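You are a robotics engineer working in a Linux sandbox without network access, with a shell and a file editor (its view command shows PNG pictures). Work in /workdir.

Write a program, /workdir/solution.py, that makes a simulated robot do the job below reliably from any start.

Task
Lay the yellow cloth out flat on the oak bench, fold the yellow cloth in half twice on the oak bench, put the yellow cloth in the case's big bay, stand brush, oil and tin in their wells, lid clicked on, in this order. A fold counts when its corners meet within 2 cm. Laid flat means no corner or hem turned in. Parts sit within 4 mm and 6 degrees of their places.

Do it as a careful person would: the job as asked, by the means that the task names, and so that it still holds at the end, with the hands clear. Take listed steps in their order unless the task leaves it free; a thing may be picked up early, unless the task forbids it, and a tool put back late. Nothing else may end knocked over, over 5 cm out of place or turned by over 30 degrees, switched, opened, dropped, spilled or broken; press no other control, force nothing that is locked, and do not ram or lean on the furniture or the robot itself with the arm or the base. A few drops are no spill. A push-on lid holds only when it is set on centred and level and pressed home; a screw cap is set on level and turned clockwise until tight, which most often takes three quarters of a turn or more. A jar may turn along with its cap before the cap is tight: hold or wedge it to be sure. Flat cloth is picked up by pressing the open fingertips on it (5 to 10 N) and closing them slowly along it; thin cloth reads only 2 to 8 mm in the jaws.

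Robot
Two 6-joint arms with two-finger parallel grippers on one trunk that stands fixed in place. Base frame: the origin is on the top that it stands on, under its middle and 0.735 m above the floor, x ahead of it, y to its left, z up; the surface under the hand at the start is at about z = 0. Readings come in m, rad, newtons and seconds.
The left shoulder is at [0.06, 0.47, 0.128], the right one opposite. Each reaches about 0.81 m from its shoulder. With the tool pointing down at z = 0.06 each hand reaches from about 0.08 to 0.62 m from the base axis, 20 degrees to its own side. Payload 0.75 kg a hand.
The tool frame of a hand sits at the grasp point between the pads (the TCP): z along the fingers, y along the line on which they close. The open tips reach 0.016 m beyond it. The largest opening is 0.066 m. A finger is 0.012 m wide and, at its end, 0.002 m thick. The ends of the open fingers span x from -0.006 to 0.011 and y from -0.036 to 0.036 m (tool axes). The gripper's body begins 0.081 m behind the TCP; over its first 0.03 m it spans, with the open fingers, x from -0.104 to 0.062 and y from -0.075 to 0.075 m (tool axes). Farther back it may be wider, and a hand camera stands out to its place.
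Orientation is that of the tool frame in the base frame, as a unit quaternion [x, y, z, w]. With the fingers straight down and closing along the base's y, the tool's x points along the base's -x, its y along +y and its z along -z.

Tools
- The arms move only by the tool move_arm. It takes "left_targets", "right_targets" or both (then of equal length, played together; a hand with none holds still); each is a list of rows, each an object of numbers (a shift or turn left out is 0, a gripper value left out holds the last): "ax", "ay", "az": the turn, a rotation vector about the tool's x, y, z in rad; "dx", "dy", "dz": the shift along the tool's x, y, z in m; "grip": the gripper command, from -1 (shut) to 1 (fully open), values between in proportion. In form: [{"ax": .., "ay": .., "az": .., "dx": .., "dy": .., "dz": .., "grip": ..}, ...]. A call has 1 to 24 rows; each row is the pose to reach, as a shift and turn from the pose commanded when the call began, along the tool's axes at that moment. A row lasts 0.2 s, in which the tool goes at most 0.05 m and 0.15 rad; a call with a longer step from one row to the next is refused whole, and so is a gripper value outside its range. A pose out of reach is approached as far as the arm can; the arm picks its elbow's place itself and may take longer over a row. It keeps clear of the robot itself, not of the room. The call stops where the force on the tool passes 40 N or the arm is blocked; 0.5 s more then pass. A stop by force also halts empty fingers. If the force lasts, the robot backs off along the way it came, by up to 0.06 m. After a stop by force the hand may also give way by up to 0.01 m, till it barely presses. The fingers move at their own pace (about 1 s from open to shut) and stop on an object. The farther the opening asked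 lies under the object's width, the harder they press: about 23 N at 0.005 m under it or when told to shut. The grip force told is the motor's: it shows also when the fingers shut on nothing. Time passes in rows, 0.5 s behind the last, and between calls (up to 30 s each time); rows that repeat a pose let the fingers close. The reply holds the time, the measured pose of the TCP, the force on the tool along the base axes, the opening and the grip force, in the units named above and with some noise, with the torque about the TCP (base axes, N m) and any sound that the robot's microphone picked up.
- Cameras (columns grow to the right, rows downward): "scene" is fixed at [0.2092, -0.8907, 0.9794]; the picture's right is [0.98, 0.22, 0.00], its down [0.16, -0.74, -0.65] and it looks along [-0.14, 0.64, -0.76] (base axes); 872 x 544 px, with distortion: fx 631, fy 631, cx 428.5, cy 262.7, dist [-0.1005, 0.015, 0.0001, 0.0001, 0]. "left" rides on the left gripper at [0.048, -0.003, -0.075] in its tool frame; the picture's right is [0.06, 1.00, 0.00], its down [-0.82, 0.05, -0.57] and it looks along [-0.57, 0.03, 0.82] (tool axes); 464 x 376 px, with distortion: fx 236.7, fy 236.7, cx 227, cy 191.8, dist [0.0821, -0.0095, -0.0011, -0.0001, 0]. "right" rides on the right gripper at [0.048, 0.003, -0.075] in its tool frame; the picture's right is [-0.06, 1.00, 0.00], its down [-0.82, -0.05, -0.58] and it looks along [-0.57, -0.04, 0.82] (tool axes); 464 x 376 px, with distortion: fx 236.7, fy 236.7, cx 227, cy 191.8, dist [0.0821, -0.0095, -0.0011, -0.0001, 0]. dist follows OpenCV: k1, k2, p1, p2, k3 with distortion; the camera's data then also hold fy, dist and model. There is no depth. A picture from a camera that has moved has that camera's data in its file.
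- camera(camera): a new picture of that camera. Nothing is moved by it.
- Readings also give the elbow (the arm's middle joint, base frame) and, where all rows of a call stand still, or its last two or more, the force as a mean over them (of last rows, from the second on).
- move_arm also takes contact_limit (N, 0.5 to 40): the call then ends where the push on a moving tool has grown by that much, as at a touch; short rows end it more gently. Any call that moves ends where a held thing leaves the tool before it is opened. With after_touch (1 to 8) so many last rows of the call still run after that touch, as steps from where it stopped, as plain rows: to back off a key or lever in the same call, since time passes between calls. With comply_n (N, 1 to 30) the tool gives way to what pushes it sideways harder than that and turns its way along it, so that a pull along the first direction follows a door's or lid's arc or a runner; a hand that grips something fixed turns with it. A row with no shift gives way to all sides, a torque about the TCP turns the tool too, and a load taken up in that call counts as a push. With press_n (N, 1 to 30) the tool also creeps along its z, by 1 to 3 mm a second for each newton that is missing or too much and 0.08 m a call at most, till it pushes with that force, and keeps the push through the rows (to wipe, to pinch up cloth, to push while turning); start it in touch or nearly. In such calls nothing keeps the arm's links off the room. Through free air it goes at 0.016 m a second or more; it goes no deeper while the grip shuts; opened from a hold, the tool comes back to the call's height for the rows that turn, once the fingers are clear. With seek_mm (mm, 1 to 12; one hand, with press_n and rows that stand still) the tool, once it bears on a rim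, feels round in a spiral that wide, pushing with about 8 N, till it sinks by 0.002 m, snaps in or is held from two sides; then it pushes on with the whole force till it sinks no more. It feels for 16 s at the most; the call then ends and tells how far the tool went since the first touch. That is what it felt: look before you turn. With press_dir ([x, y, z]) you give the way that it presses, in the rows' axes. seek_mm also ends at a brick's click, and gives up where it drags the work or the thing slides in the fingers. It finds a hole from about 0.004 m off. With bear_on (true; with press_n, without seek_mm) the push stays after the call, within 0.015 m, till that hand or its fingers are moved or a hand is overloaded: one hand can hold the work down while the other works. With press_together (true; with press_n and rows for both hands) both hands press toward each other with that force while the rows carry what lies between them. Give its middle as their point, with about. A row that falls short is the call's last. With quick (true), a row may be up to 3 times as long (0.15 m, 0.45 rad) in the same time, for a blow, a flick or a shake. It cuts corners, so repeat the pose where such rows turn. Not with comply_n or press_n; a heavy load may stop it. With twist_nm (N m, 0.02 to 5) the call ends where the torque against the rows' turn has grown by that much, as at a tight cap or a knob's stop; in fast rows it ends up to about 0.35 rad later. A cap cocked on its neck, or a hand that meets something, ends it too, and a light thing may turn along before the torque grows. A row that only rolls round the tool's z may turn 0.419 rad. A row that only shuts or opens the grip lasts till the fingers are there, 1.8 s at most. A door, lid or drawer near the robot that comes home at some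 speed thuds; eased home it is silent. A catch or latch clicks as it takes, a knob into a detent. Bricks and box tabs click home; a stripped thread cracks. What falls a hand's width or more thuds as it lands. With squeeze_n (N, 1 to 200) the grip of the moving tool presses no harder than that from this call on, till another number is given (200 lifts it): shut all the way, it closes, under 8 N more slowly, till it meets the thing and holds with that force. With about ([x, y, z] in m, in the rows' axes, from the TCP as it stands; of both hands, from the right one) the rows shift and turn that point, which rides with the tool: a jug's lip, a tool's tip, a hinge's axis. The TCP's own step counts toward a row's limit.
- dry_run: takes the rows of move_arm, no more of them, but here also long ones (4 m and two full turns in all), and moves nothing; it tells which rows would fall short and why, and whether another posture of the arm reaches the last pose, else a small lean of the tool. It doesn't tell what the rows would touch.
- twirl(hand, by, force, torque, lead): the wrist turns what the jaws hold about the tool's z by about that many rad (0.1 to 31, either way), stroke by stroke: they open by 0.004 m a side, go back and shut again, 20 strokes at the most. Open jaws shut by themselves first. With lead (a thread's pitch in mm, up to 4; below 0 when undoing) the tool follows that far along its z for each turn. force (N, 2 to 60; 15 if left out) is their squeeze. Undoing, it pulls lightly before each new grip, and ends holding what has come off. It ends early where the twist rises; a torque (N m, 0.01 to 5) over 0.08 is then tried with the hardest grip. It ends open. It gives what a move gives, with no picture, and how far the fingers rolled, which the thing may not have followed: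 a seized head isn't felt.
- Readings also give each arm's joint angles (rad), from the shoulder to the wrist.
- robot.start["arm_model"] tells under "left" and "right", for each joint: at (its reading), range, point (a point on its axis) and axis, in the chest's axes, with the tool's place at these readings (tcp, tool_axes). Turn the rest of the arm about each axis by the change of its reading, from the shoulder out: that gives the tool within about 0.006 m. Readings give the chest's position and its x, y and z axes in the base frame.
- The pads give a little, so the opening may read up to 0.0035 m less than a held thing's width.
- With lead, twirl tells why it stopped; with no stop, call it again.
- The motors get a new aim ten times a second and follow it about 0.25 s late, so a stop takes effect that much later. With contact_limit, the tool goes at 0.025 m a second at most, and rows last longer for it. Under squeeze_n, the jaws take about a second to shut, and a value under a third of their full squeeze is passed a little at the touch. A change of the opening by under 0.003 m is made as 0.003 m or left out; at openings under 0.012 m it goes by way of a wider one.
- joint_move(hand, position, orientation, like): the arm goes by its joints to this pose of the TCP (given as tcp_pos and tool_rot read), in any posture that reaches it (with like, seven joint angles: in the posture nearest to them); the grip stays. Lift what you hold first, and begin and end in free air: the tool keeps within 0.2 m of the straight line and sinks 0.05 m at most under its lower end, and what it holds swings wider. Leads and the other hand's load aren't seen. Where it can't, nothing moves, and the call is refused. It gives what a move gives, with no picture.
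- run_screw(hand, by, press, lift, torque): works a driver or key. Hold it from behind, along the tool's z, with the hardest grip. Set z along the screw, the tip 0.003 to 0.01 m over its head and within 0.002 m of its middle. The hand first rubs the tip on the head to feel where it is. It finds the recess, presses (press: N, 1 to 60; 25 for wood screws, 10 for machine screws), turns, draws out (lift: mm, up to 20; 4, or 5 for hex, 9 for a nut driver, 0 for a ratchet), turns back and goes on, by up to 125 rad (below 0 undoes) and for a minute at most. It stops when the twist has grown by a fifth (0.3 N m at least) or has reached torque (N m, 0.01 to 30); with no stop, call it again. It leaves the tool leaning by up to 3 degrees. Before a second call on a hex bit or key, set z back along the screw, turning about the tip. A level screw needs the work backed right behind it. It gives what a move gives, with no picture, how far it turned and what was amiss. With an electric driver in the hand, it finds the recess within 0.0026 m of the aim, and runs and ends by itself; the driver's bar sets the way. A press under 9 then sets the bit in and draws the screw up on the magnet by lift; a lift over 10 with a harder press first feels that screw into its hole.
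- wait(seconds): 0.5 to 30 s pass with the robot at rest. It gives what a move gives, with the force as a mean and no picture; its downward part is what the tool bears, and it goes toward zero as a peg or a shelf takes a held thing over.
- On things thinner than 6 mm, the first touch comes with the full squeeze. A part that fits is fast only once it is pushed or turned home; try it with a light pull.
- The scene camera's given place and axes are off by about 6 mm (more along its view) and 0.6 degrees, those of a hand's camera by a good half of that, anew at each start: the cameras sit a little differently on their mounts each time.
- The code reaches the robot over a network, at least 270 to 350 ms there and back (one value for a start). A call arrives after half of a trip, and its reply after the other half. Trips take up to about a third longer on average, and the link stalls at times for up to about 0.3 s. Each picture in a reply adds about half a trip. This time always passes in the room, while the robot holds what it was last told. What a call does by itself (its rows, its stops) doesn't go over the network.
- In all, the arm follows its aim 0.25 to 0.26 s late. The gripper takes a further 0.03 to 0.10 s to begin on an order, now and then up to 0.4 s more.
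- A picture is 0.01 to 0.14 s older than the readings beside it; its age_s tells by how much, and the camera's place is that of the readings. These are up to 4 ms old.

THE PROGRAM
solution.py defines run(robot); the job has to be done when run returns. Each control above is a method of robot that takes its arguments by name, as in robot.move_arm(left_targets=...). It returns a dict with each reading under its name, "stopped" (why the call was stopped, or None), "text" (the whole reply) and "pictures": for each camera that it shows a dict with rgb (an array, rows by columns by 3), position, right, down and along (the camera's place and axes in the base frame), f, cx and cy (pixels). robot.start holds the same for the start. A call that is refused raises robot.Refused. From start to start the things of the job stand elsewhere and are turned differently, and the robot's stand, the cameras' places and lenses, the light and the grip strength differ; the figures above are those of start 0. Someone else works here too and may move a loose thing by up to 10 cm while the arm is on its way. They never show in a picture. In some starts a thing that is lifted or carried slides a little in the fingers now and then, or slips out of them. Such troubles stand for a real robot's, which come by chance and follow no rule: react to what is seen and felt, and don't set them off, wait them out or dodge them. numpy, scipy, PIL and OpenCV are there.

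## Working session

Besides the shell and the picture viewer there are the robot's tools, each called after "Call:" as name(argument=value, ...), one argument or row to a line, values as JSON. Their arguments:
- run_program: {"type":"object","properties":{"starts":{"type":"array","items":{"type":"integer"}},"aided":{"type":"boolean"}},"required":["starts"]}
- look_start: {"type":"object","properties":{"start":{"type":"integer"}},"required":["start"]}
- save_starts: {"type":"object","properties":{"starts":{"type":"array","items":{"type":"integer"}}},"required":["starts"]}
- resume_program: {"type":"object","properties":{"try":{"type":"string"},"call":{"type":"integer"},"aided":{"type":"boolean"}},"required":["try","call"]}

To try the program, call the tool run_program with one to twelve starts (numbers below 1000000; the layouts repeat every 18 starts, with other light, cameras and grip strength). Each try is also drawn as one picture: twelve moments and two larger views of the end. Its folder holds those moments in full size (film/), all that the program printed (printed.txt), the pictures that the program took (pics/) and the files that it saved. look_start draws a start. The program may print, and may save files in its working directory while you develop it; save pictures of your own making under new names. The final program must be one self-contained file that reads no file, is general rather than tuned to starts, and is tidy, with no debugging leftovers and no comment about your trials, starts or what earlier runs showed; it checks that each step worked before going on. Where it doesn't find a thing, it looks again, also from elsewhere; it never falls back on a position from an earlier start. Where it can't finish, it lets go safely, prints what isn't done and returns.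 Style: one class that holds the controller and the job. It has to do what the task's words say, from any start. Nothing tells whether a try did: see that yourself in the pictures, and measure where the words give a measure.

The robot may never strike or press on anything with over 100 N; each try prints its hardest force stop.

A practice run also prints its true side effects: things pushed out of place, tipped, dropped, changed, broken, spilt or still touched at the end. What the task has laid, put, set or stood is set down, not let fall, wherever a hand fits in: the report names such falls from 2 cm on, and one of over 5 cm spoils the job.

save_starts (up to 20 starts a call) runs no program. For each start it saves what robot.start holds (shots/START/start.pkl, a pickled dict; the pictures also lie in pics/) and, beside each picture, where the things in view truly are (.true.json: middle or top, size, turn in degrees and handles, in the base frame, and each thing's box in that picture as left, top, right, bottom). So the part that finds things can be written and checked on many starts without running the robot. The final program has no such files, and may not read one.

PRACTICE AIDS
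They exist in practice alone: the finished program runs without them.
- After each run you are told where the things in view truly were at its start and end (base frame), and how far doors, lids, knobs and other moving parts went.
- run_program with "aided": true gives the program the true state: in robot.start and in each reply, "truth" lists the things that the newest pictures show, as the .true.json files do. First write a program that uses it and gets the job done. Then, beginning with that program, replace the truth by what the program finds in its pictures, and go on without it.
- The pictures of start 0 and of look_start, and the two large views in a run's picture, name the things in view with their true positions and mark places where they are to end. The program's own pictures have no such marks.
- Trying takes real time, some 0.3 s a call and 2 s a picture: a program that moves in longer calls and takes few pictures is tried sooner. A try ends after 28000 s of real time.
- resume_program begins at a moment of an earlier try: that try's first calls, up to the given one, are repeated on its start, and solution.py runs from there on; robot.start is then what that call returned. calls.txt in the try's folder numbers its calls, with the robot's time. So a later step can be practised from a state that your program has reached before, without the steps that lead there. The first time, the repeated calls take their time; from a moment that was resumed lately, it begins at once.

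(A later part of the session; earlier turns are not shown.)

```bash
cd /workdir && cat dev/parts/20_calib.py dev/parts/30_cloth_see.py
```

```text
    # ------------------------------------------------------------------ pictures

    def look(self, camera):
        """A new view: the picture, its colours against those of the bench, and the camera's true pose."""
        picture = self.call("camera", camera=camera)["pictures"][camera]
        return self.make_view(camera, picture)

    def make_view(self, camera, picture):
        axes = np.column_stack([picture["right"], picture["down"], picture["along"]])
        view = SimpleNamespace(
            camera=camera, rgb=np.asarray(picture["rgb"]), dist=np.array(picture.get("dist", np.zeros(5)), float),
            lens=np.array([[picture["f"], 0, picture["cx"]], [0, picture.get("fy", picture["f"]), picture["cy"]],
                           [0, 0, 1]], float),
            given=(np.array(picture["position"], float), turn(turn_of(axes))))
        if camera in HANDS:
            offset, mount = self.arms[camera].mount
            rotation = view.given[1] @ mount.T
            view.angles = self.inverse(camera, view.given[0] - rotation @ offset, rotation)
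            view.opening = self.opening(camera)
        self.locate(view, self.errors[camera])
        self.colour(view)
        return view

    def locate(self, view, errors):
        """Set a view's camera pose for these calibration errors."""
        if view.camera in HANDS:
            offset, mount = self.arms[view.camera].mount
            view.tool = position, rotation = self.true_tool(view.camera, view.angles, errors)
            view.pos = position + rotation @ (offset + errors[12:15])
            view.rot = rotation @ turn(errors[9:12]) @ mount
        else:
            view.pos, view.rot = view.given[0] + errors[3:], turn(errors[:3]) @ view.given[1]

    def colour(self, view):
        """Add maps of brightness, redness and yellowness relative to the bench's wood, and of the robot."""
        smooth = cv2.GaussianBlur(view.rgb.astype(np.float32), (0, 0), 0.7)
        red, green, blue = np.moveaxis(np.log(smooth + 6), -1, 0)
        fingers = self.finger_mask(view) if view.camera in HANDS else np.zeros(red.shape, np.uint8)
        bench = project(view, grid((0.0, 0.55), (-0.5, 0.55), 0.005, 0.0).reshape(-1, 3))
        bench = bench[in_picture(view, bench) & (sample(fingers, bench) == 0)]
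        tones = np.c_[sample(red - green, bench), sample(green - blue, bench), sample(green, bench)]
        if view.camera not in self.wood:
            self.wood[view.camera] = np.median(tones[(tones[:, 0] > 0.15) & (tones[:, 1] < 0.75)], axis=0)
        wood = self.wood[view.camera].copy()
        tones = tones[(np.abs(tones[:, :2] - wood[:2]) < [0.08, 0.12]).all(1)]
        if len(tones) > 50:
            wood[2] = np.median(tones[:, 2])
        view.light = smooth[..., 1] / np.exp(wood[2])
        view.redness, view.yellowness = red - green - wood[0], green - blue - wood[1]
        view.case_red = ((view.redness - view.yellowness > 0.3) & (view.redness > 0.06)).astype(np.uint8)
        grey = (view.light < 0.75) & (view.redness < -0.1) & (view.yellowness < -0.12)
        view.robot = cv2.dilate(cv2.morphologyEx(grey.astype(np.uint8), cv2.MORPH_OPEN, disc(1)), disc(2)) | fingers

    def finger_mask(self, view):
        """The part of a hand camera's picture that its own fingers cover."""
        mask = np.zeros(view.rgb.shape[:2], np.uint8)
        position, rotation = view.tool
        for side in (-1, 1):
            outline = np.array([[0.008, 0.045, -0.022], [0.008, 0.0255, -0.005], [0.008, 0.002, 0.016],
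                                [0.008, 0, 0.016], [-0.0019, 0, 0.016], [-0.0079, 0, -0.02], [-0.0135, 0, -0.054],
                                [-0.0135, 0.03, -0.054], [0.0, 0.06, -0.04]])
            outline[:, 1] = side * (outline[:, 1] + view.opening / 2)
            points = np.vstack([np.linspace(a, b, 4) for a, b in zip(outline, outline[1:])])
            cv2.fillPoly(mask, [np.round(project(view, position + points @ rotation.T)).astype(np.int32)], 1)
        if view.opening < 0.01:
            cv2.fillConvexPoly(mask, cv2.convexHull(cv2.findNonZero(mask)), 1)
        return cv2.dilate(mask, disc(3))

    # ------------------------------------------------------------------ calibration

    def from_case(self, points, case=None):
        """Base-frame position of points given in the case's frame."""
        x, y, yaw = self.case if case is None else case
        return np.asarray(points) @ about_z(yaw).T + [x, y, 0.0]

    def case_edges(self, view):
        """Borders of the case's red parts as this view sees them, in the case's frame."""
        eye = (view.pos - at(self.case, 0.0)) @ about_z(self.case[2])
        long, wide = CASE_HALF
        inner_long, inner_wide = long - CASE_WALL, wide - CASE_WALL
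        edges = []
        for side in (1, -1):
            z = 0.0 if side * eye[0] > long else CASE_RIM
            edges.append(edge_line([side * long, -0.1, z], [side * long, 0.1, z], [side, 0, 0], 20))
            z = 0.0 if side * eye[1] > wide else CASE_RIM
            edges.append(edge_line([-0.145, side * wide, z], [0.145, side * wide, z], [0, side, 0], 28))
            z = (CASE_FLOOR if side > 0 else CASE_BLOCK) if side * eye[0] < inner_long else CASE_RIM
            edges.append(edge_line([side * inner_long, -0.085, z], [side * inner_long, 0.085, z], [-side, 0, 0], 16))
            for start, end, floor, count in ((-0.03, 0.13, CASE_FLOOR, 16), (-0.14, -0.08, CASE_BLOCK, 6)):
                z = floor if side * eye[1] < inner_wide else CASE_RIM
                edges.append(edge_line([start, side * inner_wide, z], [end, side * inner_wide, z], [0, -side, 0], count))
        edges += [edge_ring(np.array([x, y, CASE_BLOCK]), radius, 24) for x, y, radius in WELLS.values()]
        return np.concatenate(edges, axis=1)

    def sight_case(self, view, reach):
        """Match the case's edges in a view."""
        def gate(spots, across):
            clear = sample(view.robot, spots) < 0.3
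            if reach > 4:
                inside = np.maximum.reduce([sample(view.case_red, spots - k * across) for k in (2, 4, 7)])
                return clear & (inside > 0.5) & (sample(view.case_red, spots + 3 * across) < 0.5)
            return clear

        local = self.case_edges(view)
        edges = local @ about_z(self.case[2]).T
        edges[0] = self.from_case(local[0])
        found, pixels, normals = find_edges(view, edges, view.light, reach, 0.05, gate)
        return SimpleNamespace(view=view, thing="case", points=local[0][found], pixels=pixels[found],
                               normals=normals[found])

    def sight_fingers(self, view, reach):
        """Match the outline of the open fingertips, which ties the camera to the gripper."""
        edges = []
        for side in (-1, 1):
            y = side * view.opening / 2
            edges += [edge_line([0.006, y, 0.016], [0.0001, y, 0.016], [0, -side, 0], 6),
                      edge_line([-0.0025, y, 0.0124], [-0.0079, y, -0.02], [0, -side, 0], 10),
                      edge_line([0.008, y + side * 0.0055, 0.01285], [0.008, y + side * 0.0255, -0.005], [0, 0, 1], 8)]
        local = np.concatenate(edges, axis=1)
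        position, rotation = view.tool
        edges = local @ rotation.T
        edges[0] += position
        found, pixels, normals = find_edges(view, edges, np.minimum(view.light, 1.0), reach, 0.08)
        return SimpleNamespace(view=view, thing="fingers", points=local[0][found], pixels=pixels[found],
                               normals=normals[found])

    def misfit(self, sighting, case, places):
        """Pixel distances between the edges found in a sighting and those of the model."""
        if sighting.thing == "case":
            points = self.from_case(sighting.points, case)
        elif sighting.thing == "fingers":
            points = sighting.view.tool[0] + sighting.points @ sighting.view.tool[1].T
        else:
            points = sighting.points + at(places[sighting.thing], 0.0)
        return ((project(sighting.view, points) - sighting.pixels) * sighting.normals).sum(1)

    def adjust(self, sightings, tolerance=1.0, rounds=8):
        """Fit the errors of arms and cameras, and the places of the things seen, to these sightings."""
        cameras = [camera for camera in self.errors if any(s.view.camera == camera for s in sightings)]
        things = [thing for thing in self.places if any(s.thing == thing for s in sightings)]
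        start = [self.case] + [self.errors[camera] for camera in cameras] + [self.places[thing] for thing in things]
        spread = np.concatenate([[0.05, 0.05, 0.2]] + [ARM_SPREAD if c in HANDS else SCENE_SPREAD for c in cameras]
                                + [[0.05, 0.05]] * len(things))
        expected = np.concatenate([self.case] + [0 * self.errors[c] for c in cameras] + [self.places[t] for t in things])
        cuts = np.cumsum([len(part) for part in start])[:-1]

        def unpack(values):
            case, *rest = np.split(values, cuts)
            return case, dict(zip(cameras, rest)), dict(zip(things, rest[len(cameras):]))

        def residuals(values):
            case, errors, places = unpack(values)
            parts = [2.0 * (values - expected) / spread]
            for sighting in sightings:
                self.locate(sighting.view, errors[sighting.view.camera])
                off = self.misfit(sighting, case, places) / tolerance
                parts.append(np.sign(off) * np.sqrt(np.log1p(off**2)))
            return np.concatenate(parts)

        values = least_squares(residuals, np.concatenate(start), x_scale=spread, max_nfev=rounds).x
        self.case, errors, places = unpack(values)
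        self.errors.update(errors)
        self.places.update(places)
        for sighting in sightings:
            self.locate(sighting.view, self.errors[sighting.view.camera])

    def match_case(self, view, reaches):
        """Find the case's edges in a view whose pose is still rough, by a fit of that camera alone."""
        guess = (view.pos, view.rot)
        best = None
        tilts = [(0, 0)] + [(a, b) for a in (-0.07, 0, 0.07) for b in (-0.07, 0, 0.07) if (a or b) and reaches[0] > 20]
        for tilt in tilts:
            change = np.r_[guess[1] @ [*tilt, 0.0], np.zeros(3)]

            def residuals(values, sighting=None, weight=1.0):
                view.pos, view.rot = guess[0] + values[3:], turn(values[:3]) @ guess[1]
                if sighting:
                    return np.r_[self.misfit(sighting, self.case, None), weight * values / np.repeat([0.06, 0.02], 3)]

            for reach in reaches:
                residuals(change)
                sighting = self.sight_case(view, reach)
                fit = least_squares(residuals, change, loss="cauchy", f_scale=max(0.5, reach / 6), x_scale=0.01,
                                    args=(sighting, reach / 4), max_nfev=12)
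                change = fit.x
            good = np.abs(fit.fun[:-6]) < 1.2
            if best is None or good.sum() > len(best.points):
                best = sighting
                best.points, best.pixels, best.normals = sighting.points[good], sighting.pixels[good], sighting.normals[good]
        view.pos, view.rot = guess
        return best

    def spot_case(self, view):
        """Rough pose of the case from the red that a view shows, or None."""
        step = 0.004
        points = grid((-0.3, 0.8), (-0.75, 0.8), step, CASE_BLOCK)
        pixels = project(view, points)
        red = sample(view.case_red, pixels)
        seen = in_picture(view, pixels) & (sample(view.robot, pixels) < 0.5)
        evidence = (seen * (red - 0.15)).astype(np.float32)
        offsets = grid((-0.22, 0.221), (-0.22, 0.221), step, 0.0)
        best = (0.0, None)
        for yaw in np.radians(np.arange(0, 360, 4)):
            local = offsets @ about_z(yaw)
            border = np.max(np.abs(local[..., :2]) - CASE_HALF, axis=-1)
            pattern = np.where(np.abs(border + 0.002) < 0.009, 1.0, np.where(border < 0.03, -0.3, 0.0))
            for x, y, radius in WELLS.values():
                pattern[norm(local[..., :2] - [x, y]) < radius] = 1.0
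            scores = cv2.matchTemplate(evidence, pattern.astype(np.float32), cv2.TM_CCORR)
            ix, iy = np.unravel_index(scores.argmax(), scores.shape)
            if scores[ix, iy] > best[0]:
                best = (scores[ix, iy], np.r_[points[ix, iy, :2] + 0.22, wrap(yaw)])
        return best[1] if best[0] > 250 else None

    def aim(self, hand, tip, target, yaw):
        """Aim a hand's camera from `tip` at `target`, as near to this yaw as the joints allow."""
        tip = np.asarray(tip, float)
        for shift in (0.0, 0.3, -0.3, 0.6, -0.6):
            rotation = hand_viewing(tip, target, yaw + shift)
            if self.slack(hand, tip, rotation) > 0.05:
                return not self.travel(hand, tip, rotation, OPEN, height=0.1)
        return False

    def calibrate_on(self, hand, stations):
        """Look at the case from these (tip, target, yaw) and refit the calibration after each view."""
        used = 0
        for tip, target, yaw in stations:
            if not self.aim(hand, tip, target, yaw):
                continue
            self.call("wait", seconds=0.5)
            view = self.look(hand)
            if not used:
                for reach in (14, 8, 3):
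                    fingers = self.sight_fingers(view, reach)
                    self.adjust([fingers], tolerance=reach / 3)
                self.sightings.append(fingers)
                self.colour(view)
            sighting = self.match_case(view, (30, 15, 8, 4, 3) if used < 2 else (15, 8, 4, 3))
            if len(sighting.points) > 60:
                used += 1
                self.sightings += [sighting, self.sight_fingers(view, 3)]
                self.adjust(self.sightings, tolerance=6.0, rounds=4)
                self.adjust(self.sightings, rounds=5)
        if used < 3:
            raise Unfinished(f"the {hand} arm could not be calibrated on the case")

    def calibrate(self):
        for hand in HANDS:
            self.sync(hand)
        self.park(*HANDS)
        view = self.look("scene")
        self.case = self.spot_case(view)
        if self.case is None:
            raise Unfinished("the case was not found")
        self.sightings.append(self.match_case(view, (12, 8, 4, 3)))
        self.adjust(self.sightings, tolerance=4.0)
        self.adjust(self.sightings)
        yaw = self.case[2]
        spot = self.from_case
        self.calibrate_on("right", [(spot([0.0, 0, 0.23]), spot([-0.02, 0, 0]), yaw),
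                                    (spot([-0.11, 0, 0.10]), spot([-0.10, 0, 0]), yaw),
                                    (spot([-0.09, -0.02, 0.12]), spot([-0.09, 0.01, 0]), yaw + 1.5),
                                    (spot([0.14, 0.0, 0.18]), spot([0.02, 0, 0]), yaw + 2.6),
                                    (spot([0.14, 0.15, 0.2]), spot([0.12, 0.12, 0]), yaw - 1.9),
                                    (spot([-0.05, 0.22, 0.16]), spot([-0.04, 0.18, 0]), yaw - 1.3)])
        self.park("right")
        self.calibrate_on("left", [(spot([0.0, 0.2, 0.2]), spot([0.0, 0.0, 0]), yaw - 1.57),
                                   (spot([-0.07, 0.18, 0.11]), spot([-0.04, 0.04, 0]), yaw - 0.9),
                                   (spot([0.14, 0.27, 0.16]), spot([0.0, 0.02, 0]), yaw - 2.3),
                                   (spot([0.05, 0.4, 0.25]), spot([0.02, 0.15, 0]), yaw - 1.4),
                                   (spot([-0.05, 0.44, 0.15]), spot([-0.02, 0.25, 0]), yaw - 1.4)])

    def park(self, *hands):
        """Take hands to their own ends of the bench, out of the other's way and of the scene camera's."""
        for hand in hands:
            yaw = -0.3 * (hand == "right")
            tip = at(self.arms[hand].shoulder[:2] + 0.36 * along(yaw), 0.22)
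            if norm(self.pose(hand)[0] - tip) > 0.02:
                self.travel(hand, tip, hand_down(yaw))

    # ------------------------------------------------------------------ seeing the cloth

    def map_cloth(self, views, z=0.003):
        """The cloth's outline from above, as these views show it, or None."""
        points = grid(*MAP_RANGE, 0.001, z)
        total, weights, close = (np.zeros(points.shape[:2], np.float32) for _ in range(3))
        for view in views:
            pixels = project(view, points)
            rays = view.pos - points
            steep = rays[..., 2] / norm(rays)
            seen = in_picture(view, pixels) & (sample(view.robot, pixels) < 0.5) & (rays @ view.rot[:, 2] < 0)
            weight = seen * steep**8 / rays[..., 2] ** 3
            total += weight * sample(view.yellowness - view.redness, pixels)
            weights += weight
            if view.camera in HANDS:
                close = np.maximum(close, seen * steep)
        yellow = total / (weights + 1e-9)
        count, labels = cv2.connectedComponents(cv2.morphologyEx((yellow > 0.34).astype(np.uint8), cv2.MORPH_OPEN, disc(1)))
        strong = np.bincount(labels[yellow > 0.55], minlength=count)
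        strong[0] = 0
        if strong.max() < 3000:
            return None
        parts = np.isin(labels, np.flatnonzero((strong > 150) & (strong > 0.4 * np.bincount(labels.ravel()))))
        joined = cv2.morphologyEx((parts | (labels == strong.argmax())).astype(np.uint8), cv2.MORPH_CLOSE, disc(3))
        border = max(cv2.findContours(joined, cv2.RETR_EXTERNAL, cv2.CHAIN_APPROX_NONE)[0], key=cv2.contourArea)
        mask = cv2.fillPoly(np.zeros_like(joined), [border], 1)
        outline = resample(gaussian_filter1d(map_points(border[:, 0, ::-1]), 1.2, axis=0, mode="wrap"))
        area = cross(outline, np.roll(outline, -1, 0)).sum() / 2
        rim = cv2.morphologyEx(mask, cv2.MORPH_GRADIENT, disc(8))
        return SimpleNamespace(outline=outline if area > 0 else outline[::-1], area=abs(area), mask=mask, views=views,
                               middle=map_points(np.argwhere(mask).mean(0)), unseen=rim & (close < 0.8))

    def look_down(self, hand, spot, height):
        """A view of a spot from above it; the other hand makes room."""
        tip = at(spot, height)
        toward = heading(spot - self.arms[hand].shoulder[:2])
        choices = [(tip - at(back * along(toward), 0.0), toward + shift) for back in np.arange(0.0, 0.25, 0.03)
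                   for shift in (0.0, 0.8, -0.8)]
        poses = [(point, hand_viewing(point, at(spot, 0.0), yaw)) for point, yaw in choices]
        pose = next((pose for pose in poses if self.slack(hand, *pose) > 0.05 and room_gap(*pose) > 0.01), None)
        if pose is None:
            return None
        self.make_room(other(hand), pose)
        self.travel(hand, *pose, OPEN)
        return self.look(hand)

    def make_room(self, hand, pose):
        """Park this hand if it is near a pose that the other one is to take."""
        if hands_gap(self.pose(hand), pose) < 0.12 or norm(self.pose(hand)[0][:2] - pose[0][:2]) < 0.3:
            self.park(hand)

    def survey_cloth(self, spot=None, z=0.003):
        """Map the cloth, looking down on it until all of its outline is seen."""
        views = [self.look("scene")]
        cloth = self.map_cloth(views, z)
        spots = [cloth.middle] if spot is None and cloth else [] if spot is None else [spot]
        spots += [CLOTH_SPOT + [0.0, y] for y in (0.0, 0.2, -0.2)]
        for _ in range(6):
            hand = "left" if spots[0][1] > -0.03 else "right"
            view = self.look_down(hand, spots.pop(0), 0.27)
            views += [view] if view else []
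            cloth = self.map_cloth(views, z)
            if cloth:
                count, _, stats, middles = cv2.connectedComponentsWithStats(cloth.unseen)
                if count == 1 or stats[1:, 4].max() < 150:
                    break
                spots = [map_points(middles[1 + stats[1:, 4].argmax(), ::-1])]
            elif not spots:
                break
        if cloth is None:
            raise Unfinished("the cloth was not found")
        return cloth

    def cloth_tips(self, cloth):
        """Tips of the outline: place, way inward, and how much each looks like a true corner."""
        outline = cloth.outline
        fine, middle, coarse = (tip_angles(outline, reach) for reach in (7, 15, 30))
        blend = fine + middle + 0.5 * coarse
        tips = []
        for k in np.flatnonzero((blend == minimum_filter1d(blend, 41, mode="wrap")) & (middle < 2.6)):
            ahead, behind = (unit(outline[(k + step) % len(outline)] - outline[k]) for step in (28, -28))
            inward = heading(ahead) + coarse[k] / 2
            score = -2.0 * max(0, fine[k] - 1.8) - 1.5 * max(0, middle[k] - 1.75) - max(0, abs(coarse[k] - 1.55) - 0.25)
            tips.append(cloth_tip(outline[k], wrap(inward), 1 if score > -0.3 else 2, middle[k] < 2.1, score=score))
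        return tips

    def fit_box(self, cloth):
        """The outline as a four-sided figure: its corners, and how far the outline strays from it."""
        outline = cloth.outline
        corners = cv2.boxPoints(cv2.minAreaRect((outline * 1000).astype(np.float32))).astype(float) / 1000
        if cross(corners[1] - corners[0], corners[2] - corners[1]) < 0:
            corners = corners[::-1]
        marks = [int(norm(outline - corner).argmin()) for corner in corners]
        lines, bulge = [], 0.0
        for start, end in zip(marks, np.roll(marks, -1)):
            side = np.roll(outline, -start, 0)[:(end - start) % len(outline)]
            if len(side) < 40:
                return None
            line = cv2.fitLine(side[12:-12].astype(np.float32), cv2.DIST_L1, 0, 1e-4, 1e-4).ravel().astype(float)
            lines.append((line[2:], line[:2]))
            bulge = max(bulge, np.abs(cross(line[:2], side[12:-12] - line[2:])).max())
        corners = np.array([p + d * cross(q - p, e) / (cross(d, e) + 1e-9)
                            for (p, d), (q, e) in zip(lines, lines[-1:] + lines[:-1])])
        return SimpleNamespace(corners=corners, tips=outline[marks], bulge=bulge,
                               sides=norm(np.roll(corners, -1, 0) - corners),
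                               blunt=np.array([norm(outline - corner).min() for corner in corners]),
                               points=minimum_filter1d(tip_angles(outline, 10), 13, mode="wrap")[marks])
```

```bash
cd /workdir && cat dev/parts/40_cloth_do.py dev/parts/45_fold.py
```

```text
    # ------------------------------------------------------------------ handling the cloth

    def press_way(self, hand):
        """The way to press, in the rows' axes, so that the soft arm pushes straight down."""
        arm = self.arms[hand]
        outward = unit(self.pose(hand)[0][:2] - arm.shoulder[:2])
        return (arm.command[1].T @ unit(at(-0.3 * outward, -1.0))).tolist()

    def holds_cloth(self, *hands):
        return all(0.0005 < self.opening(hand) < 0.02 for hand in hands)

    def plan_bite(self, hand, tip, sense, avoid=None):
        """A pinch at a tip of the cloth's outline: one finger beside the cloth, the other on it; or None.

        The hand tilts about its closing line where it must.
        """
        waist = heading(tip.point - self.arms[hand].shoulder[:2])
        yaw = waist + wrap(tip.inward + sense * np.pi / 2 - waist)
        for tilt in (0.0, 0.15, -0.15, 0.3, -0.3, 0.45, -0.45):
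            bite = SimpleNamespace(**vars(tip), yaw=yaw, tilt=tilt)
            self.aim_bite(bite, bite.point, bite.layers)
            poses = [(at(xy, z), bite.rotation) for xy, z in ((bite.spot, 0.0), (bite.spot, 0.05), (bite.grip, 0.0))]
            if self.things_gap(*poses[0], bite.opening) > 0.005 and all(
                    self.slack(hand, *pose) > 0.05 and room_gap(*pose) > 0.012
                    and (avoid is None or hands_gap(pose, avoid) > 0.025) for pose in poses):
                return bite
        return None

    @staticmethod
    def aim_bite(bite, point, layers):
        """Set where the jaws come down and end, and their roll, which lets the outer finger reach the bench."""
        bite.point = point
        bite.spot, bite.grip = (point + (share * bite.opening - bite.outside) * along(bite.inward) for share in (0.5, 1.0))
        roll = (layers - 0.3) * LAYER / (bite.opening - bite.outside) * (bite.outside > 0)
        bite.rotation = hand_down(bite.yaw, bite.tilt * along(bite.yaw) - roll * along(bite.inward))

    def plan_bites(self, tips, senses):
        """Pinches for both hands (left, right), with a pose in which the left one waits for the right; or None."""
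        left = self.plan_bite("left", tips[0], senses[0])
        for away in (0.0, 0.4, 0.8) if left else ():
            tip = at(left.grip, 0.025)
            waiting = self.upright("left", tip, left.yaw, away * unit(tips[1].point - tips[0].point))
            right = self.plan_bite("right", tips[1], senses[1], (tip, waiting))
            if right:
                return SimpleNamespace(left=left, right=right, waiting=waiting,
                                       cost=abs(left.tilt) + abs(right.tilt) + 0.2 * away)
        return None

    def sight_tip(self, hand, bite):
        """Where the hovering hand sees the tip that it is to pinch, or None."""
        view = self.look(hand)
        band = 0.018 if bite.pointed else 0.003
        points = at(bite.point, 0.0) + grid((-0.03, 0.04), (-band, band + 0.0005), 0.001, LAYER) @ about_z(bite.inward).T
        yellow = sample(view.yellowness - view.redness, project(view, points)) > 0.34
        inside = np.flatnonzero(np.convolve(yellow.any(1), np.ones(8), "valid") == 8)
        if not len(inside):
            return None
        first = inside[0]
        if first == 0:
            return None if yellow[0].mean() > 0.5 else bite.point
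        return points[first, int(round(np.nonzero(yellow[first:first + 3])[1].mean())), :2]

    def pinch(self, hand, bite):
        """Look at the tip, press the open fingertips down, close them toward the inner one and lift a little."""
        for extra, force in ((0.0, 8), (1.0, 10), (-0.7, 10)):
            if self.travel(hand, at(bite.spot, 0.0) - 0.06 * bite.rotation[:, 2], bite.rotation, OPEN, height=0.09 - 0.05 * bool(extra)):
                return False
            point = self.sight_tip(hand, bite)
            self.note("sighted", hand, None if point is None else ((point - bite.point) * 1000).round())
            if point is None:
                return False
            self.aim_bite(bite, point, bite.layers + extra)
            spot, rotation, opening = bite.spot, bite.rotation, bite.opening
            if self.go(hand, *[(at(spot, z), rotation, opening) for z in (0.035, 0.006 + LAYER * bite.layers)], step=0.008):
                return False
            position, axes = self.arms[hand].command
            shares = np.r_[np.zeros(4), np.linspace(0, 1, int(opening / 0.007) + 1), 1.0]
            if self.send({hand: [(position + share * at(bite.grip - spot, 0.0), axes, (1 - share) * opening)
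                                 for share in shares]}, press_n=force, press_dir=self.press_way(hand)):
                self.set_jaws([hand], [0.0] * 2)
            self.st(hand, 'closed')
            self.go(hand, *[(at(bite.grip, 0.022), rotation)] * 2)
            self.note("pinch", hand, bite.point, "yaw", round(bite.yaw, 2), "tilt", bite.tilt, "extra", extra, self.holds_cloth(hand), self.opening(hand))
            if self.holds_cloth(hand):
                return True
            self.set_jaws([hand], [0.02] * 2)
        return False

    def take(self, bites):
        """Pinch with the left hand and then with the right; if either fails, both let go."""
        self.make_room("right", (at(bites.left.spot, 0.05), bites.left.rotation))
        for hand, bite in zip(HANDS, (bites.left, bites.right)):
            if not self.pinch(hand, bite):
                self.missed.append(bite.point)
                self.let_go(hand)
                if hand == "right":
                    self.set_down("left")
                return False
            if hand == "left":
                self.go("left", (at(bite.grip, 0.025), bites.waiting))
        return True

    def hang(self, bites, middle, span, yaws):
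        """Lift the pinched cloth until it hangs from both hands, side by side over `middle`."""
        left, right = bites.left.grip, bites.right.grip
        start, angle, apart = (left + right) / 2, heading(left - right), norm(left - right)
        first = {"left": bites.left.yaw, "right": bites.right.yaw}
        self.move_pair(*[self.pair(start + share * (middle - start), apart + share * (span - apart), z,
                                   {hand: first[hand] + share * (yaws[hand] - first[hand]) for hand in HANDS},
                                   angle + share * wrap(np.pi / 2 - angle))
                         for share, z in ((0.0, 0.05), (0.1, 0.13), (0.35, 0.22), (0.7, 0.3), (1.0, 0.34))], step=0.03)

    def set_down(self, *hands):
        """Lower these hands to the bench and let the cloth go."""
        self.move({hand: [(at(self.pose(hand)[0], 0.012), self.pose(hand)[1])] for hand in hands}, step=0.02)
        self.let_go(*hands)

    def let_go(self, *hands, rise=0.08):
        """Open the jaws a little where they are and draw the hands back."""
        self.set_jaws(hands, [min(OPEN, max(self.opening(hand) for hand in hands) + 0.014)] * 2)
        poses = {hand: self.pose(hand) for hand in hands}
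        self.move({hand: [(tip - 0.025 * rotation[:, 2] + z * UP, rotation) for z in (0.005, rise)]
                   for hand, (tip, rotation) in poses.items()}, step=0.015)

    def let_go_flat(self, layers, forward):
        """Let go of two corners that lie toward `forward`, and press out the arches which the pinches leave in them."""
        grips = {hand: self.pose(hand) for hand in HANDS}
        self.let_go(*HANDS, rise=0.01)
        self.set_jaws(HANDS, [0.0] * 2)
        across = unit(grips["left"][0] - grips["right"][0])[:2]
        for reach in (0.004, 0.014):
            ways = {}
            for (hand, (tip, rotation)), side in zip(grips.items(), (1, -1)):
                spot = tip[:2] + reach * unit(forward + side * across)
                ways[hand] = [(at(spot, z), rotation) for z in (0.025, 0.012, LAYER * layers - 0.001)]
            self.move(ways, step=0.006, free=False)
            self.C("ironed")
            self.move({hand: way[:1] for hand, way in ways.items()}, step=0.012)
        self.move({hand: [(at(way[0][0], 0.09), way[0][1], 0.02)] for hand, way in ways.items()})

    def pair(self, middle, span, z, yaws, angle=np.pi / 2, lean=(0.0, 0.0)):
        """Poses of both hands, `span` apart with the left one toward `angle`, leaning apart as far as needed."""
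        for apart in np.arange(0.0, 0.75, 0.1):
            poses = {}
            for hand, side in zip(HANDS, (1, -1)):
                tip = at(middle + side * span / 2 * along(angle), z)
                poses[hand] = (tip, self.upright(hand, tip, yaws[hand], lean - side * apart * along(angle)))
            if hands_gap(*poses.values()) > 0.03:
                break
        return poses

    def move_pair(self, *pairs, **options):
        return self.move({hand: [pair[hand] for pair in pairs] for hand in HANDS}, **options)

    # ------------------------------------------------------------------ laying the cloth flat

    def plan_spread(self, tips, middle):
        """How the hands take these two tips (left, right) and turn to lay the cloth by them, or None."""
        across = tips[0].point - tips[1].point
        side = np.sign(cross(middle - tips[1].point, across))
        swing = wrap(np.pi / 2 - heading(across))
        plans = []
        for senses in product((1, -1), repeat=2):
            bites = self.plan_bites(tips, senses)
            if bites:
                yaws = {hand: bite.yaw + swing + np.clip(wrap(heading([side, -sign]) - bite.inward - swing), -0.9, 0.9)
                        for hand, bite, sign in zip(HANDS, (bites.left, bites.right), (1, -1))}
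                roll = max(abs(yaws["left"] + 1), abs(yaws["right"] - 1))
                if roll < 2.45:
                    plans.append(SimpleNamespace(bites=bites, yaws=yaws, side=side, tips=tips,
                                                 cost=0.6 * bites.cost + 0.1 * roll + 0.5 * max(0, abs(swing) - 1.3)))
        return min(plans, key=lambda plan: plan.cost, default=None)

    def choose_spread(self, cloth):
        """The best two tips to spread the cloth by: like corners, an edge's length apart and on one side of it."""
        last = self.last_round
        tips = self.cloth_tips(cloth)
        for tip in tips:
            tip.again = any(norm(tip.point - point) < 0.05 for point in last.points)
            tip.score += (0.1 if last.edge and not last.repeats else -0.5) * tip.again
            tip.score -= sum(norm(tip.point - point) < 0.03 for point in self.missed[-4:])
            if last.edge and cloth.area < 0.07:
                tip.opening, tip.outside = 0.05, -0.008
        rated = []
        for two in combinations(tips, 2):
            two = sorted(two, key=lambda tip: -tip.point[1])
            across = two[0].point - two[1].point
            offsets = cross(unit(across), cloth.outline - two[1].point)
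            beyond = min(offsets.max(), -offsets.min())
            if norm(across) > 0.12:
                rated.append((two[0].score + two[1].score - 10 * beyond
                              - 5 * max(0, 0.29 - norm(across)) - 30 * max(0, norm(across) - 0.33), two))
        plans = []
        for rating, two in sorted(rated, key=lambda entry: -entry[0]):
            if plans and rating < max(score for score, _ in plans):
                break
            for order in (two, two[::-1]):
                plan = self.plan_spread(order, cloth.middle) if order[0].point[1] > order[1].point[1] - 0.08 else None
                if plan:
                    plans.append((rating - plan.cost, plan))
        return max(plans, key=lambda entry: entry[0], default=(0, None))[1]

    def stretch(self, middle, span, z, yaws):
        """Draw the hands apart until the soft arms lag because the cloth is taut; returns the taut length."""
        least = 0.003
        while span < 0.335 and self.holds_cloth(*HANDS):
            span += 0.012
            self.move_pair(self.pair(middle, span, z, yaws), step=0.004, free=False)
            lag = span - norm(self.pose("left")[0] - self.pose("right")[0])
            least = min(least, max(lag, 0.0))
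            if lag - least > 0.006:
                return span - 1.8 * lag
        return span

    def spread(self, plan):
        """Take two tips, lift the cloth, stretch it and lay it down while drawing it along the bench."""
        if not self.take(plan.bites):
            return
        span = min(norm(plan.bites.left.grip - plan.bites.right.grip), 0.27)
        middle = CLOTH_SPOT + [0.06 * plan.side, 0.0]
        self.hang(plan.bites, middle, span, plan.yaws)
        span = self.stretch(middle, span, 0.34, plan.yaws)
        self.C(f"span {span:.3f} {self.opening('left')} {self.opening('right')}")
        y = CLOTH_SPOT[1] + max(0.0, span - 0.28) / 2
        stages = LAY_NEAR if plan.side > 0 else LAY_FAR
        holding = [hand for hand in HANDS if self.holds_cloth(hand)]
        if len(holding) == 1:
            hand, = holding
            self.park(other(hand))
            tips = [np.array([x, y, z]) for x, z in stages]
            self.go(hand, *[(tip, self.upright(hand, tip, plan.yaws[hand])) for tip in tips], step=0.025)
        elif holding:
            self.move_pair(*[self.pair(np.array([x, y]), span, z, plan.yaws, lean=np.array([2.5 * max(0, x - 0.48), 0.0]))
                             for x, z in stages], step=0.02)
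        edge = self.holds_cloth(*HANDS) and 0.245 < span < 0.305
        self.missed = []
        self.last_round = SimpleNamespace(points=[self.pose(hand)[0][:2] for hand in holding], edge=edge,
                                          repeats=all(tip.again for tip in plan.tips) * (self.last_round.repeats + 1))
        if edge:
            self.let_go_flat(1, np.array([-plan.side, 0.0]))
        else:
            self.let_go(*(holding or HANDS))

    # ------------------------------------------------------------------ folding

    def plan_first_fold(self, box):
        """How the hands take the two far corners of the flat cloth, or None."""
        ends = [box.tips[np.argmax(box.tips @ [1, side])] for side in (1, -1)]
        inward = heading(ends[0] - ends[1]) + np.pi / 2
        plans = [(0.8 * (left + right), self.plan_bites([cloth_tip(ends[0], inward + np.pi / 4 + left),
                                                         cloth_tip(ends[1], inward - np.pi / 4 - right)], (1, -1)))
                 for left, right in product((0.0, 0.25, 0.5), repeat=2)]
        return min((plan for plan in plans if plan[1]), key=lambda plan: plan[0] + plan[1].cost, default=(0, None))[1]

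    def plan_second_fold(self, box):
        """How the hands take the right end of the folded strip: at its open corners and beside its fold; or None."""
        far, near = (np.argmax(box.tips @ way) for way in ([1, -1], [-1, -1]))
        across = unit(box.corners[far] - box.corners[near])
        inward = heading(across) + np.pi / 2
        beside = cloth_tip(box.corners[near] + 0.026 * across, inward, layers=2, pointed=False)
        plans = (self.plan_bites([cloth_tip(box.tips[far], inward + np.pi / 4 + more, layers=2), beside], (1, -1))
                 for more in (0.25, 0.4, 0.1, 0.55))
        return next((plan for plan in plans if plan), None)

    def corner_ahead(self, hand, line, z):
        """The corner on this hand's side of the cloth that lies on the bench beyond x = `line`, or None."""
        view = self.look(hand)
        cloth = self.map_cloth([view], z)
        if cloth is None or (cloth.outline[:, 0] > line).sum() < 30:
            return None
        reach = np.where(cloth.outline[:, 0] > line, cloth.outline @ [1.0, 1.0 if hand == "left" else -1.0], -np.inf)
        corner = cloth.outline[reach.argmax()]
        around = project(view, edge_ring(at(corner, z), 0.006, 12)[0])
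        seen = in_picture(view, around).all() and sample(view.robot, around).max() < 0.5
        angle = tip_angles(cloth.outline, 14)[reach.argmax()]
        self.note("corner", hand, corner, seen, angle)
        return corner if seen and angle < 2.5 else None

    def lay_lower_half(self, fold, yaws):
        """Draw the hanging cloth backwards over the bench; returns its trailing corners if they lie well."""
        looking = {"left": -fold.looking, "right": fold.looking}
        stages = [(0.37, 0.34, 0.0), (0.32, 0.3, 0.0), (0.25, 0.27, 0.0), (0.18, 0.25, 0.3), (0.09, 0.205, 0.7),
                  (0.0, 0.15, 1.0), (0.035, 0.14, 1.0)]
        self.move_pair(*[self.pair(np.add(fold.back, [x, 0.0]), fold.span, z,
                                   {hand: yaws[hand] + share * (looking[hand] - yaws[hand]) for hand in HANDS},
                                   lean=np.array([0.2 * share, 0.0])) for x, z, share in stages], step=0.02)
        self.call("wait", seconds=0.5)
        corners = [self.corner_ahead(hand, fold.back[0] + 0.1, LAYER * fold.layers) for hand in HANDS]
        self.gaps('half')
        if any(corner is None for corner in corners) or abs(norm(corners[0] - corners[1]) - fold.width) > 0.025:
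            return None
        return np.array(corners)

    def fold(self, fold, bites):
        """Hang the cloth from an edge, lay its lower half down backwards and its upper half forwards onto it.

        Returns the corners beneath, which the held ones were put on, or None.
        """
        if not self.take(bites):
            return None
        swing = wrap(np.pi / 2 - heading(bites.left.grip - bites.right.grip))
        yaws = {"left": bites.left.yaw + swing, "right": bites.right.yaw + swing}
        self.hang(bites, np.add(fold.back, [0.3, 0.0]), fold.span, yaws)
        self.gaps('hang')
        for tries_left in (2, 1, 0):
            corners = self.lay_lower_half(fold, yaws)
            if corners is not None or not tries_left or not self.holds_cloth(*HANDS):
                break
            self.move_pair(*[self.pair(np.add(fold.back, [x, 0.0]), fold.span, z, yaws) for x, z in ((0.12, 0.28), (0.25, 0.35))])
        if corners is None or not self.holds_cloth(*HANDS):
            self.move_pair(self.pair(np.add(fold.back, [0.0, 0.0]), fold.span, 0.012, yaws), step=0.02)
            self.let_go(*HANDS)
            return None
        angle = heading(corners[0] - corners[1])
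        forward = along(angle - np.pi / 2)
        start = np.add(fold.back, [0.035, 0.0])
        target = corners[0] - fold.inset[0] * forward - (fold.inset[1] + fold.span / 2) * along(angle)
        turned = {hand: yaw + angle - np.pi / 2 for hand, yaw in yaws.items()}
        self.move_pair(*[self.pair(start + share * (target - start), fold.span, z, turned,
                                   np.pi / 2 + min(1, 2 * share) * (angle - np.pi / 2))
                         for share, z in ((0.35, 0.125), (0.6, 0.1), (0.82, 0.06), (0.96, 0.03))], step=0.02)
        self.move_pair(self.pair(target, fold.span, 0.008 + 2 * LAYER * fold.layers, turned, angle), step=0.01)
        self.gaps('down'); self.st('left'); self.st('right')
        held = self.holds_cloth(*HANDS)
        if fold.layers == 1:
            self.let_go_flat(2, forward)
        else:
            self.let_go(*HANDS)
        self.gaps('folded')
        return corners if held else None

    def stow(self, box):
        """Draw the folded cloth by its far right corner over the case's wall into the bay."""
        hand = "right"
        k = np.argmax(box.tips @ [1, -1])
        inward = heading(box.corners.mean(0) - box.corners[k])
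        bite = self.plan_bite(hand, cloth_tip(box.tips[k], inward, layers=4, opening=0.05), -1)
        self.park("left")
        if bite is None or not self.pinch(hand, bite):
            self.let_go(hand)
            return
        start, goal = bite.grip, self.from_case(BAY_MIDDLE + [0.05, -0.076, 0.0])[:2]
        swing = 0.5 * wrap(heading(start - goal) - inward)
        tips = [(at(start + share * (goal - start), z), share)
                for share, z in ((0.05, 0.04), (0.15, 0.06), (0.5, 0.06), (0.75, 0.05), (0.92, 0.035), (1.0, 0.02))]
        self.go(hand, *[(tip, self.upright(hand, tip, bite.yaw + share * swing)) for tip, share in tips], step=0.012)
        self.let_go(hand)
        self.gaps('bay')
```

```bash
cd /workdir && sed -n 248,260p dev/parts/00_head.py; sed -n 1,36p dev/parts/10_motion.py; cat dev/parts/60_things_do.py dev/parts/90_work.py; cat dev/build.py dev/hooks.py
```

```text
def cross(a, b):
    return a[..., 0] * b[..., 1] - a[..., 1] * b[..., 0]


class Job:
    """The controller and the job."""

    def __init__(self, robot):
        self.robot = robot
        self.reading = robot.start
        self.arms = {hand: self.describe_arm(hand) for hand in HANDS}
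        self.errors = {"left": np.zeros(15), "right": np.zeros(15), "scene": np.zeros(6)}
        self.sightings = []
        self.wood = {}
        self.case = None
        self.places = {}
        self.feet = {}
        self.done = []
        self.released = []

    # ------------------------------------------------------------------ kinematics

    def describe_arm(self, hand):
        """Link sizes, joint ranges, camera mount and command state of one arm."""
        model = self.robot.start["arm_model"][hand]
        points = np.array(model["point"])
        sense = np.sign(model["axis"][0][2])
        upper = points[3] - points[1]
        crank = np.arcsin(upper[:2] @ along(sense * model["at"][0]) / norm(upper)) - model["at"][1]
        zero = np.array([0, crank, -crank, 0, 0, 0])
        position, rotation = self.read_tool(hand)
        picture = self.robot.start["pictures"][hand]
        camera_axes = np.column_stack([picture["right"], picture["down"], picture["along"]])
        return SimpleNamespace(
            shoulder=points[1] + self.robot.start["chest position"],
            links=(norm(upper), norm(points[5] - points[3]), norm(model["tcp"] - points[5])),
            signs=np.array([sense, 1, 1, sense, 1, sense]),
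            zero=zero,
            limits=np.array(model["range"])[[0, 1, 3, 4, 5, 6]] + zero[:, None],
            mount=(rotation.T @ (picture["position"] - position), turn(turn_of(rotation.T @ camera_axes))),
    # ------------------------------------------------------------------ handling the things

    def plan_grasp(self, hand, name, goal, yaws=None):
        """The hand's rotations at a thing and at the goal for its foot, the thing staying upright; or None."""
        thing = THINGS[name]
        opening = min(OPEN, thing.width + 0.024)
        best = (0.0, None)
        for tilt in (0.0, 0.15, -0.15, 0.3, -0.3, 0.45, -0.45):
            choices = []
            for foot, jaws, allowed in ((self.feet[name], opening, None), (goal, thing.width + 0.008, yaws)):
                waist = heading(foot[:2] - self.arms[hand].shoulder[:2])
                rated = []
                for yaw in waist + np.arange(-2.4, 2.41, 0.2) if allowed is None else allowed:
                    rotation = hand_down(yaw, tilt * along(yaw))
                    poses = [(foot + (thing.hold + z) * UP, rotation) for z in (0.0, thing.height - thing.hold + 0.03)]
                    if all(self.slack(hand, *pose) > 0.08 and room_gap(*pose) > 0.01 for pose in poses):
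                        gap = self.things_gap(*poses[0], jaws, name)
                        rated.append((min(gap, 0.012) - 0.001 * abs(yaw - waist), rotation))
                choices.append(max(rated, key=lambda entry: entry[0], default=(-1.0, None)))
            rating = min(rating for rating, _ in choices) + 0.003 - 0.02 * abs(tilt)
            if rating > best[0] or (best[1] is None and rating > -0.01):
                best = (rating, SimpleNamespace(first=choices[0][1], last=choices[1][1], opening=opening))
            if best[0] > 0.008:
                break
        return best[1]

    def holds(self, hand, name):
        return abs(self.opening(hand) - THINGS[name].width + 0.0015) < 0.006

    def grasp(self, hand, name, plan):
        """Come down on a thing, looking at it twice on the way, and close the jaws on it."""
        thing = THINGS[name]
        tip = self.feet[name] + (thing.height + 0.09) * UP
        self.make_room(other(hand), (tip, plan.first))
        self.travel(hand, tip, self.reachable(hand, tip, plan.first), OPEN)
        self.refine(hand, name)
        self.go(hand, (self.feet[name] + (thing.height + 0.02) * UP, plan.first))
        self.settle(hand)
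        self.refine(hand, name)
        self.go(hand, *[(self.feet[name] + z * UP, plan.first, plan.opening) for z in (thing.height + 0.01, thing.hold)], step=0.015)
        self.settle(hand)
        self.st(hand, 'at grasp')
        self.set_jaws([hand], [0.0] * 3, squeeze_n=20)
        self.st(hand, 'closed')
        tip, rotation = self.pose(hand)
        self.held = rotation.T @ (self.feet.pop(name) - tip)
        return self.holds(hand, name)

    def carry(self, hand, name, foot, rotation, height):
        """Take the held thing to where its foot is at `foot`, keeping that at least `height` up on the way."""
        start = self.pose(hand)
        rise = -(start[1] @ self.held)[2]
        way = self.route(hand, start, (foot - rotation @ self.held, rotation), height + rise)
        self.go(hand, *way, step=0.03)
        return self.holds(hand, name)

    def release(self, hand, name, foot):
        """Open the jaws a little and draw the hand up off the thing."""
        thing = THINGS[name]
        self.set_jaws([hand], [min(OPEN, thing.width + 0.009)] * 2, squeeze_n=200)
        tip, rotation = self.pose(hand)
        self.go(hand, (at(tip, foot[2] + thing.height + 0.025), rotation), step=0.015)
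        self.feet[name] = foot

    def shift(self, hand, name, spot):
        """Stand a thing on another spot of the bench."""
        foot = at(spot, 0.0)
        plan = self.plan_grasp(hand, name, foot)
        self.grasp(hand, name, plan)
        self.carry(hand, name, foot + 0.01 * UP, plan.last, 0.1)
        self.tt(name, hand)
        self.pic(hand, 'held')
        self.go(hand, (foot - 0.001 * UP - plan.last @ self.held, plan.last), step=0.004, free=False)
        self.st(hand, 'down')
        self.tt(name, hand)
        self.release(hand, name, foot)
        self.tt(name, hand)

    def seat(self, name):
        """Put a thing from the bench into its well, or the lid onto the tin."""
        hand = "right"
        x, y, _ = WELLS["tin" if name == "lid" else name]
        rim, floor = (CASE_FLOOR + THINGS["tin"].height, 0.021) if name == "lid" else (CASE_BLOCK, CASE_FLOOR)
        foot = self.from_case([x, y, floor])
        yaws = self.case[2] + (np.array([np.pi / 4, 3 * np.pi / 4, -np.pi / 4]) if name in ("tin", "lid") else np.array([np.pi / 2]))
        plan = self.plan_grasp(hand, name, foot, yaws)
        self.grasp(hand, name, plan)
        self.carry(hand, name, at(foot, rim + 0.03), plan.last, 0.055)
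        self.settle(hand)
        self.pic(hand, 'over well')
        self.tt(name, hand, foot)
        self.go(hand, (at(foot, rim + 0.004) - plan.last @ self.held, plan.last), step=0.008)
        self.settle(hand, within=0.0006)
        self.st(hand, 'rim')
        self.tt(name, hand, foot)
        self.go(hand, (at(foot, rim - 0.005) - plan.last @ self.held, plan.last), step=0.003, free=False)
        self.st(hand, 'in')
        self.tt(name, hand, foot)
        tip, rotation = self.pose(hand)
        if (tip + rotation @ self.held)[2] > rim - 0.0025:
            self.set_jaws([hand], [0.0] * 3, press_n=8, seek_mm=5, press_dir=self.press_way(hand))
            self.st(hand, 'seek')
            self.tt(name, hand, foot)
        self.set_jaws([hand], [0.0] * 10, press_n=20 if name == "lid" else 4, press_dir=self.press_way(hand))
        self.st(hand, 'pressed')
        self.tt(name, hand, foot)
        self.release(hand, name, foot)
        self.tt(name, hand, foot)
        self.go(hand, (self.pose(hand)[0] + 0.05 * UP, plan.last, OPEN))
        self.pic(hand, 'seated')


def run(robot):
    Job(robot).work()
import glob
open('/workdir/dev/job.py','w').write(''.join(open(f).read() for f in sorted(glob.glob('/workdir/dev/parts/*.py'))))
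import sys,time,pickle,copy,traceback,os; sys.path.insert(0,'/workdir/dev')
from job import *
import job as J
np.set_printoptions(precision=4, suppress=True, linewidth=170)
class Dev(Job):
    """logging wrapper: log.txt, log.pkl (views), checkpoints ck_<call>.pkl"""
    def __init__(s,robot,resume=None):
        if resume:
            s.__dict__.update(pickle.load(open(resume,'rb'))); s.robot=robot
            if 'left_tcp_pos' in robot.start: s.reading=robot.start
        else:
            s.n=0; s.truth=robot.start.get('truth'); s.start0=robot.start; Job.__init__(s,robot)
        s.views=[]; s.t0=time.time(); s.f=open('log.txt','w',buffering=1); s.tag=''
    def say(s,*a): print(f"[{s.n} t={s.reading['clock']:.0f} rt={time.time()-s.t0:.0f}]",*a,file=s.f)
    def note(s,*a): s.say(*a)
    def call(s,control,**k):
        s.n+=1; r=Job.call(s,control,**k)
        if r.get('truth'): s.truth=r['truth']
        if control!='camera':
            ex=[l[:150] for l in r['text'].split('\n') if not l.startswith(('left_','right_','chest','clock','left joints','right joints'))]
            if ex: s.say('   !',ex)
        return r
    def thing(s,name):
        for t in s.truth or []:
            if t['name'].endswith(name): return t
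    def look(s,camera):
        v=Job.look(s,camera); cl=s.thing('cloth')
        e={k:x for k,x in v.__dict__.items() if k in('camera','dist','lens','given','angles','opening','pos','rot','tool')}
        e.update(png=cv2.imencode('.png',v.rgb)[1],tag=s.tag or sys._getframe(1).f_code.co_name,truth=s.truth,n=s.n); s.views.append(e)
        s.say(f'  pic {len(s.views)-1} {camera} {e["tag"]}',(cl['own_corners'],cl['lies_open']) if cl else ''); s.tag=''
        return v
    def pic(s,camera,tag=''): s.tag=tag or '-'; return s.look(camera)
    def st(s,h,tag=''):
        r=s.reading; p=s.pose(h)[0]; s.say(tag,h,p,'off',((p-s.arms[h].goal[0])*1e3).round(1),'F',r[h+'_force'],'open',r[h+'_opening'],r[h+'_grip_force'])
    def cal(s):
        """cached calibration"""
        import hashlib
        key=hashlib.md5(np.round(s.start0['pictures']['scene']['position'],4).tobytes()+np.round(s.start0['left_tcp_pos'],2).tobytes()).hexdigest()[:8]
        f=f'/workdir/cache/{key}.pkl'
        if os.path.exists(f):
            s.__dict__.update(pickle.load(open(f,'rb')))
            for h in HANDS: s.sync(h)
            s.park(*HANDS)
        else:
            s.calibrate()
            s.say([(x.view.camera[0],len(x.points),round(float(np.sqrt(np.mean(s.misfit(x,s.case,None)**2))),1)) for x in s.sightings if x.thing=='case'])
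            for x in s.sightings:
                for k in ('rgb','light','redness','yellowness','case_red','robot'): x.view.__dict__.pop(k,None)
            pickle.dump({k:getattr(s,k) for k in ('errors','case','wood','sightings')},open(f,'wb'))
            s.park(*HANDS)
        s.say('case',s.case); [s.say(k,(v*1e3).round(0)) for k,v in s.errors.items()]
    def state(s):
        d={k:v for k,v in s.__dict__.items() if k not in('robot','views','f','t0')}
        return d
    def ck(s,tag=''):
        pickle.dump(s.state(),open(f'ck_{s.n}.pkl','wb')); s.say('CHECKPOINT',tag,s.n)
    def finish(s):
        d=s.state(); d['sightings']=[]
        pickle.dump(dict(views=s.views,state=d),open('log.pkl','wb')); s.say('END')
def launch(cls,robot,resume=None):
    s=cls(robot,resume)
    try: s.work()
    except Exception: traceback.print_exc(file=s.f); print(traceback.format_exc()[-600:])
    finally: s.finish()
class Off(Job):
    """offline replay of logged views"""
    def __init__(s,run):
        L=pickle.load(open(f'/workdir/runs/{run}/log.pkl','rb')); s.__dict__.update(L['state']); s.L=L['views']
    def note(s,*a): print(*a)
    def view(s,i,relocate=True):
        e=s.L[i]; v=SimpleNamespace(**e); v.rgb=cv2.imdecode(e['png'],1)
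        if relocate: s.locate(v,s.errors[v.camera])
        s.colour(v); return v
    def thing(s,name,i=None):
        for e in (s.L if i is None else [s.L[i]]):
            for t in e['truth'] or []:
                if t['name'].endswith(name): return t
```

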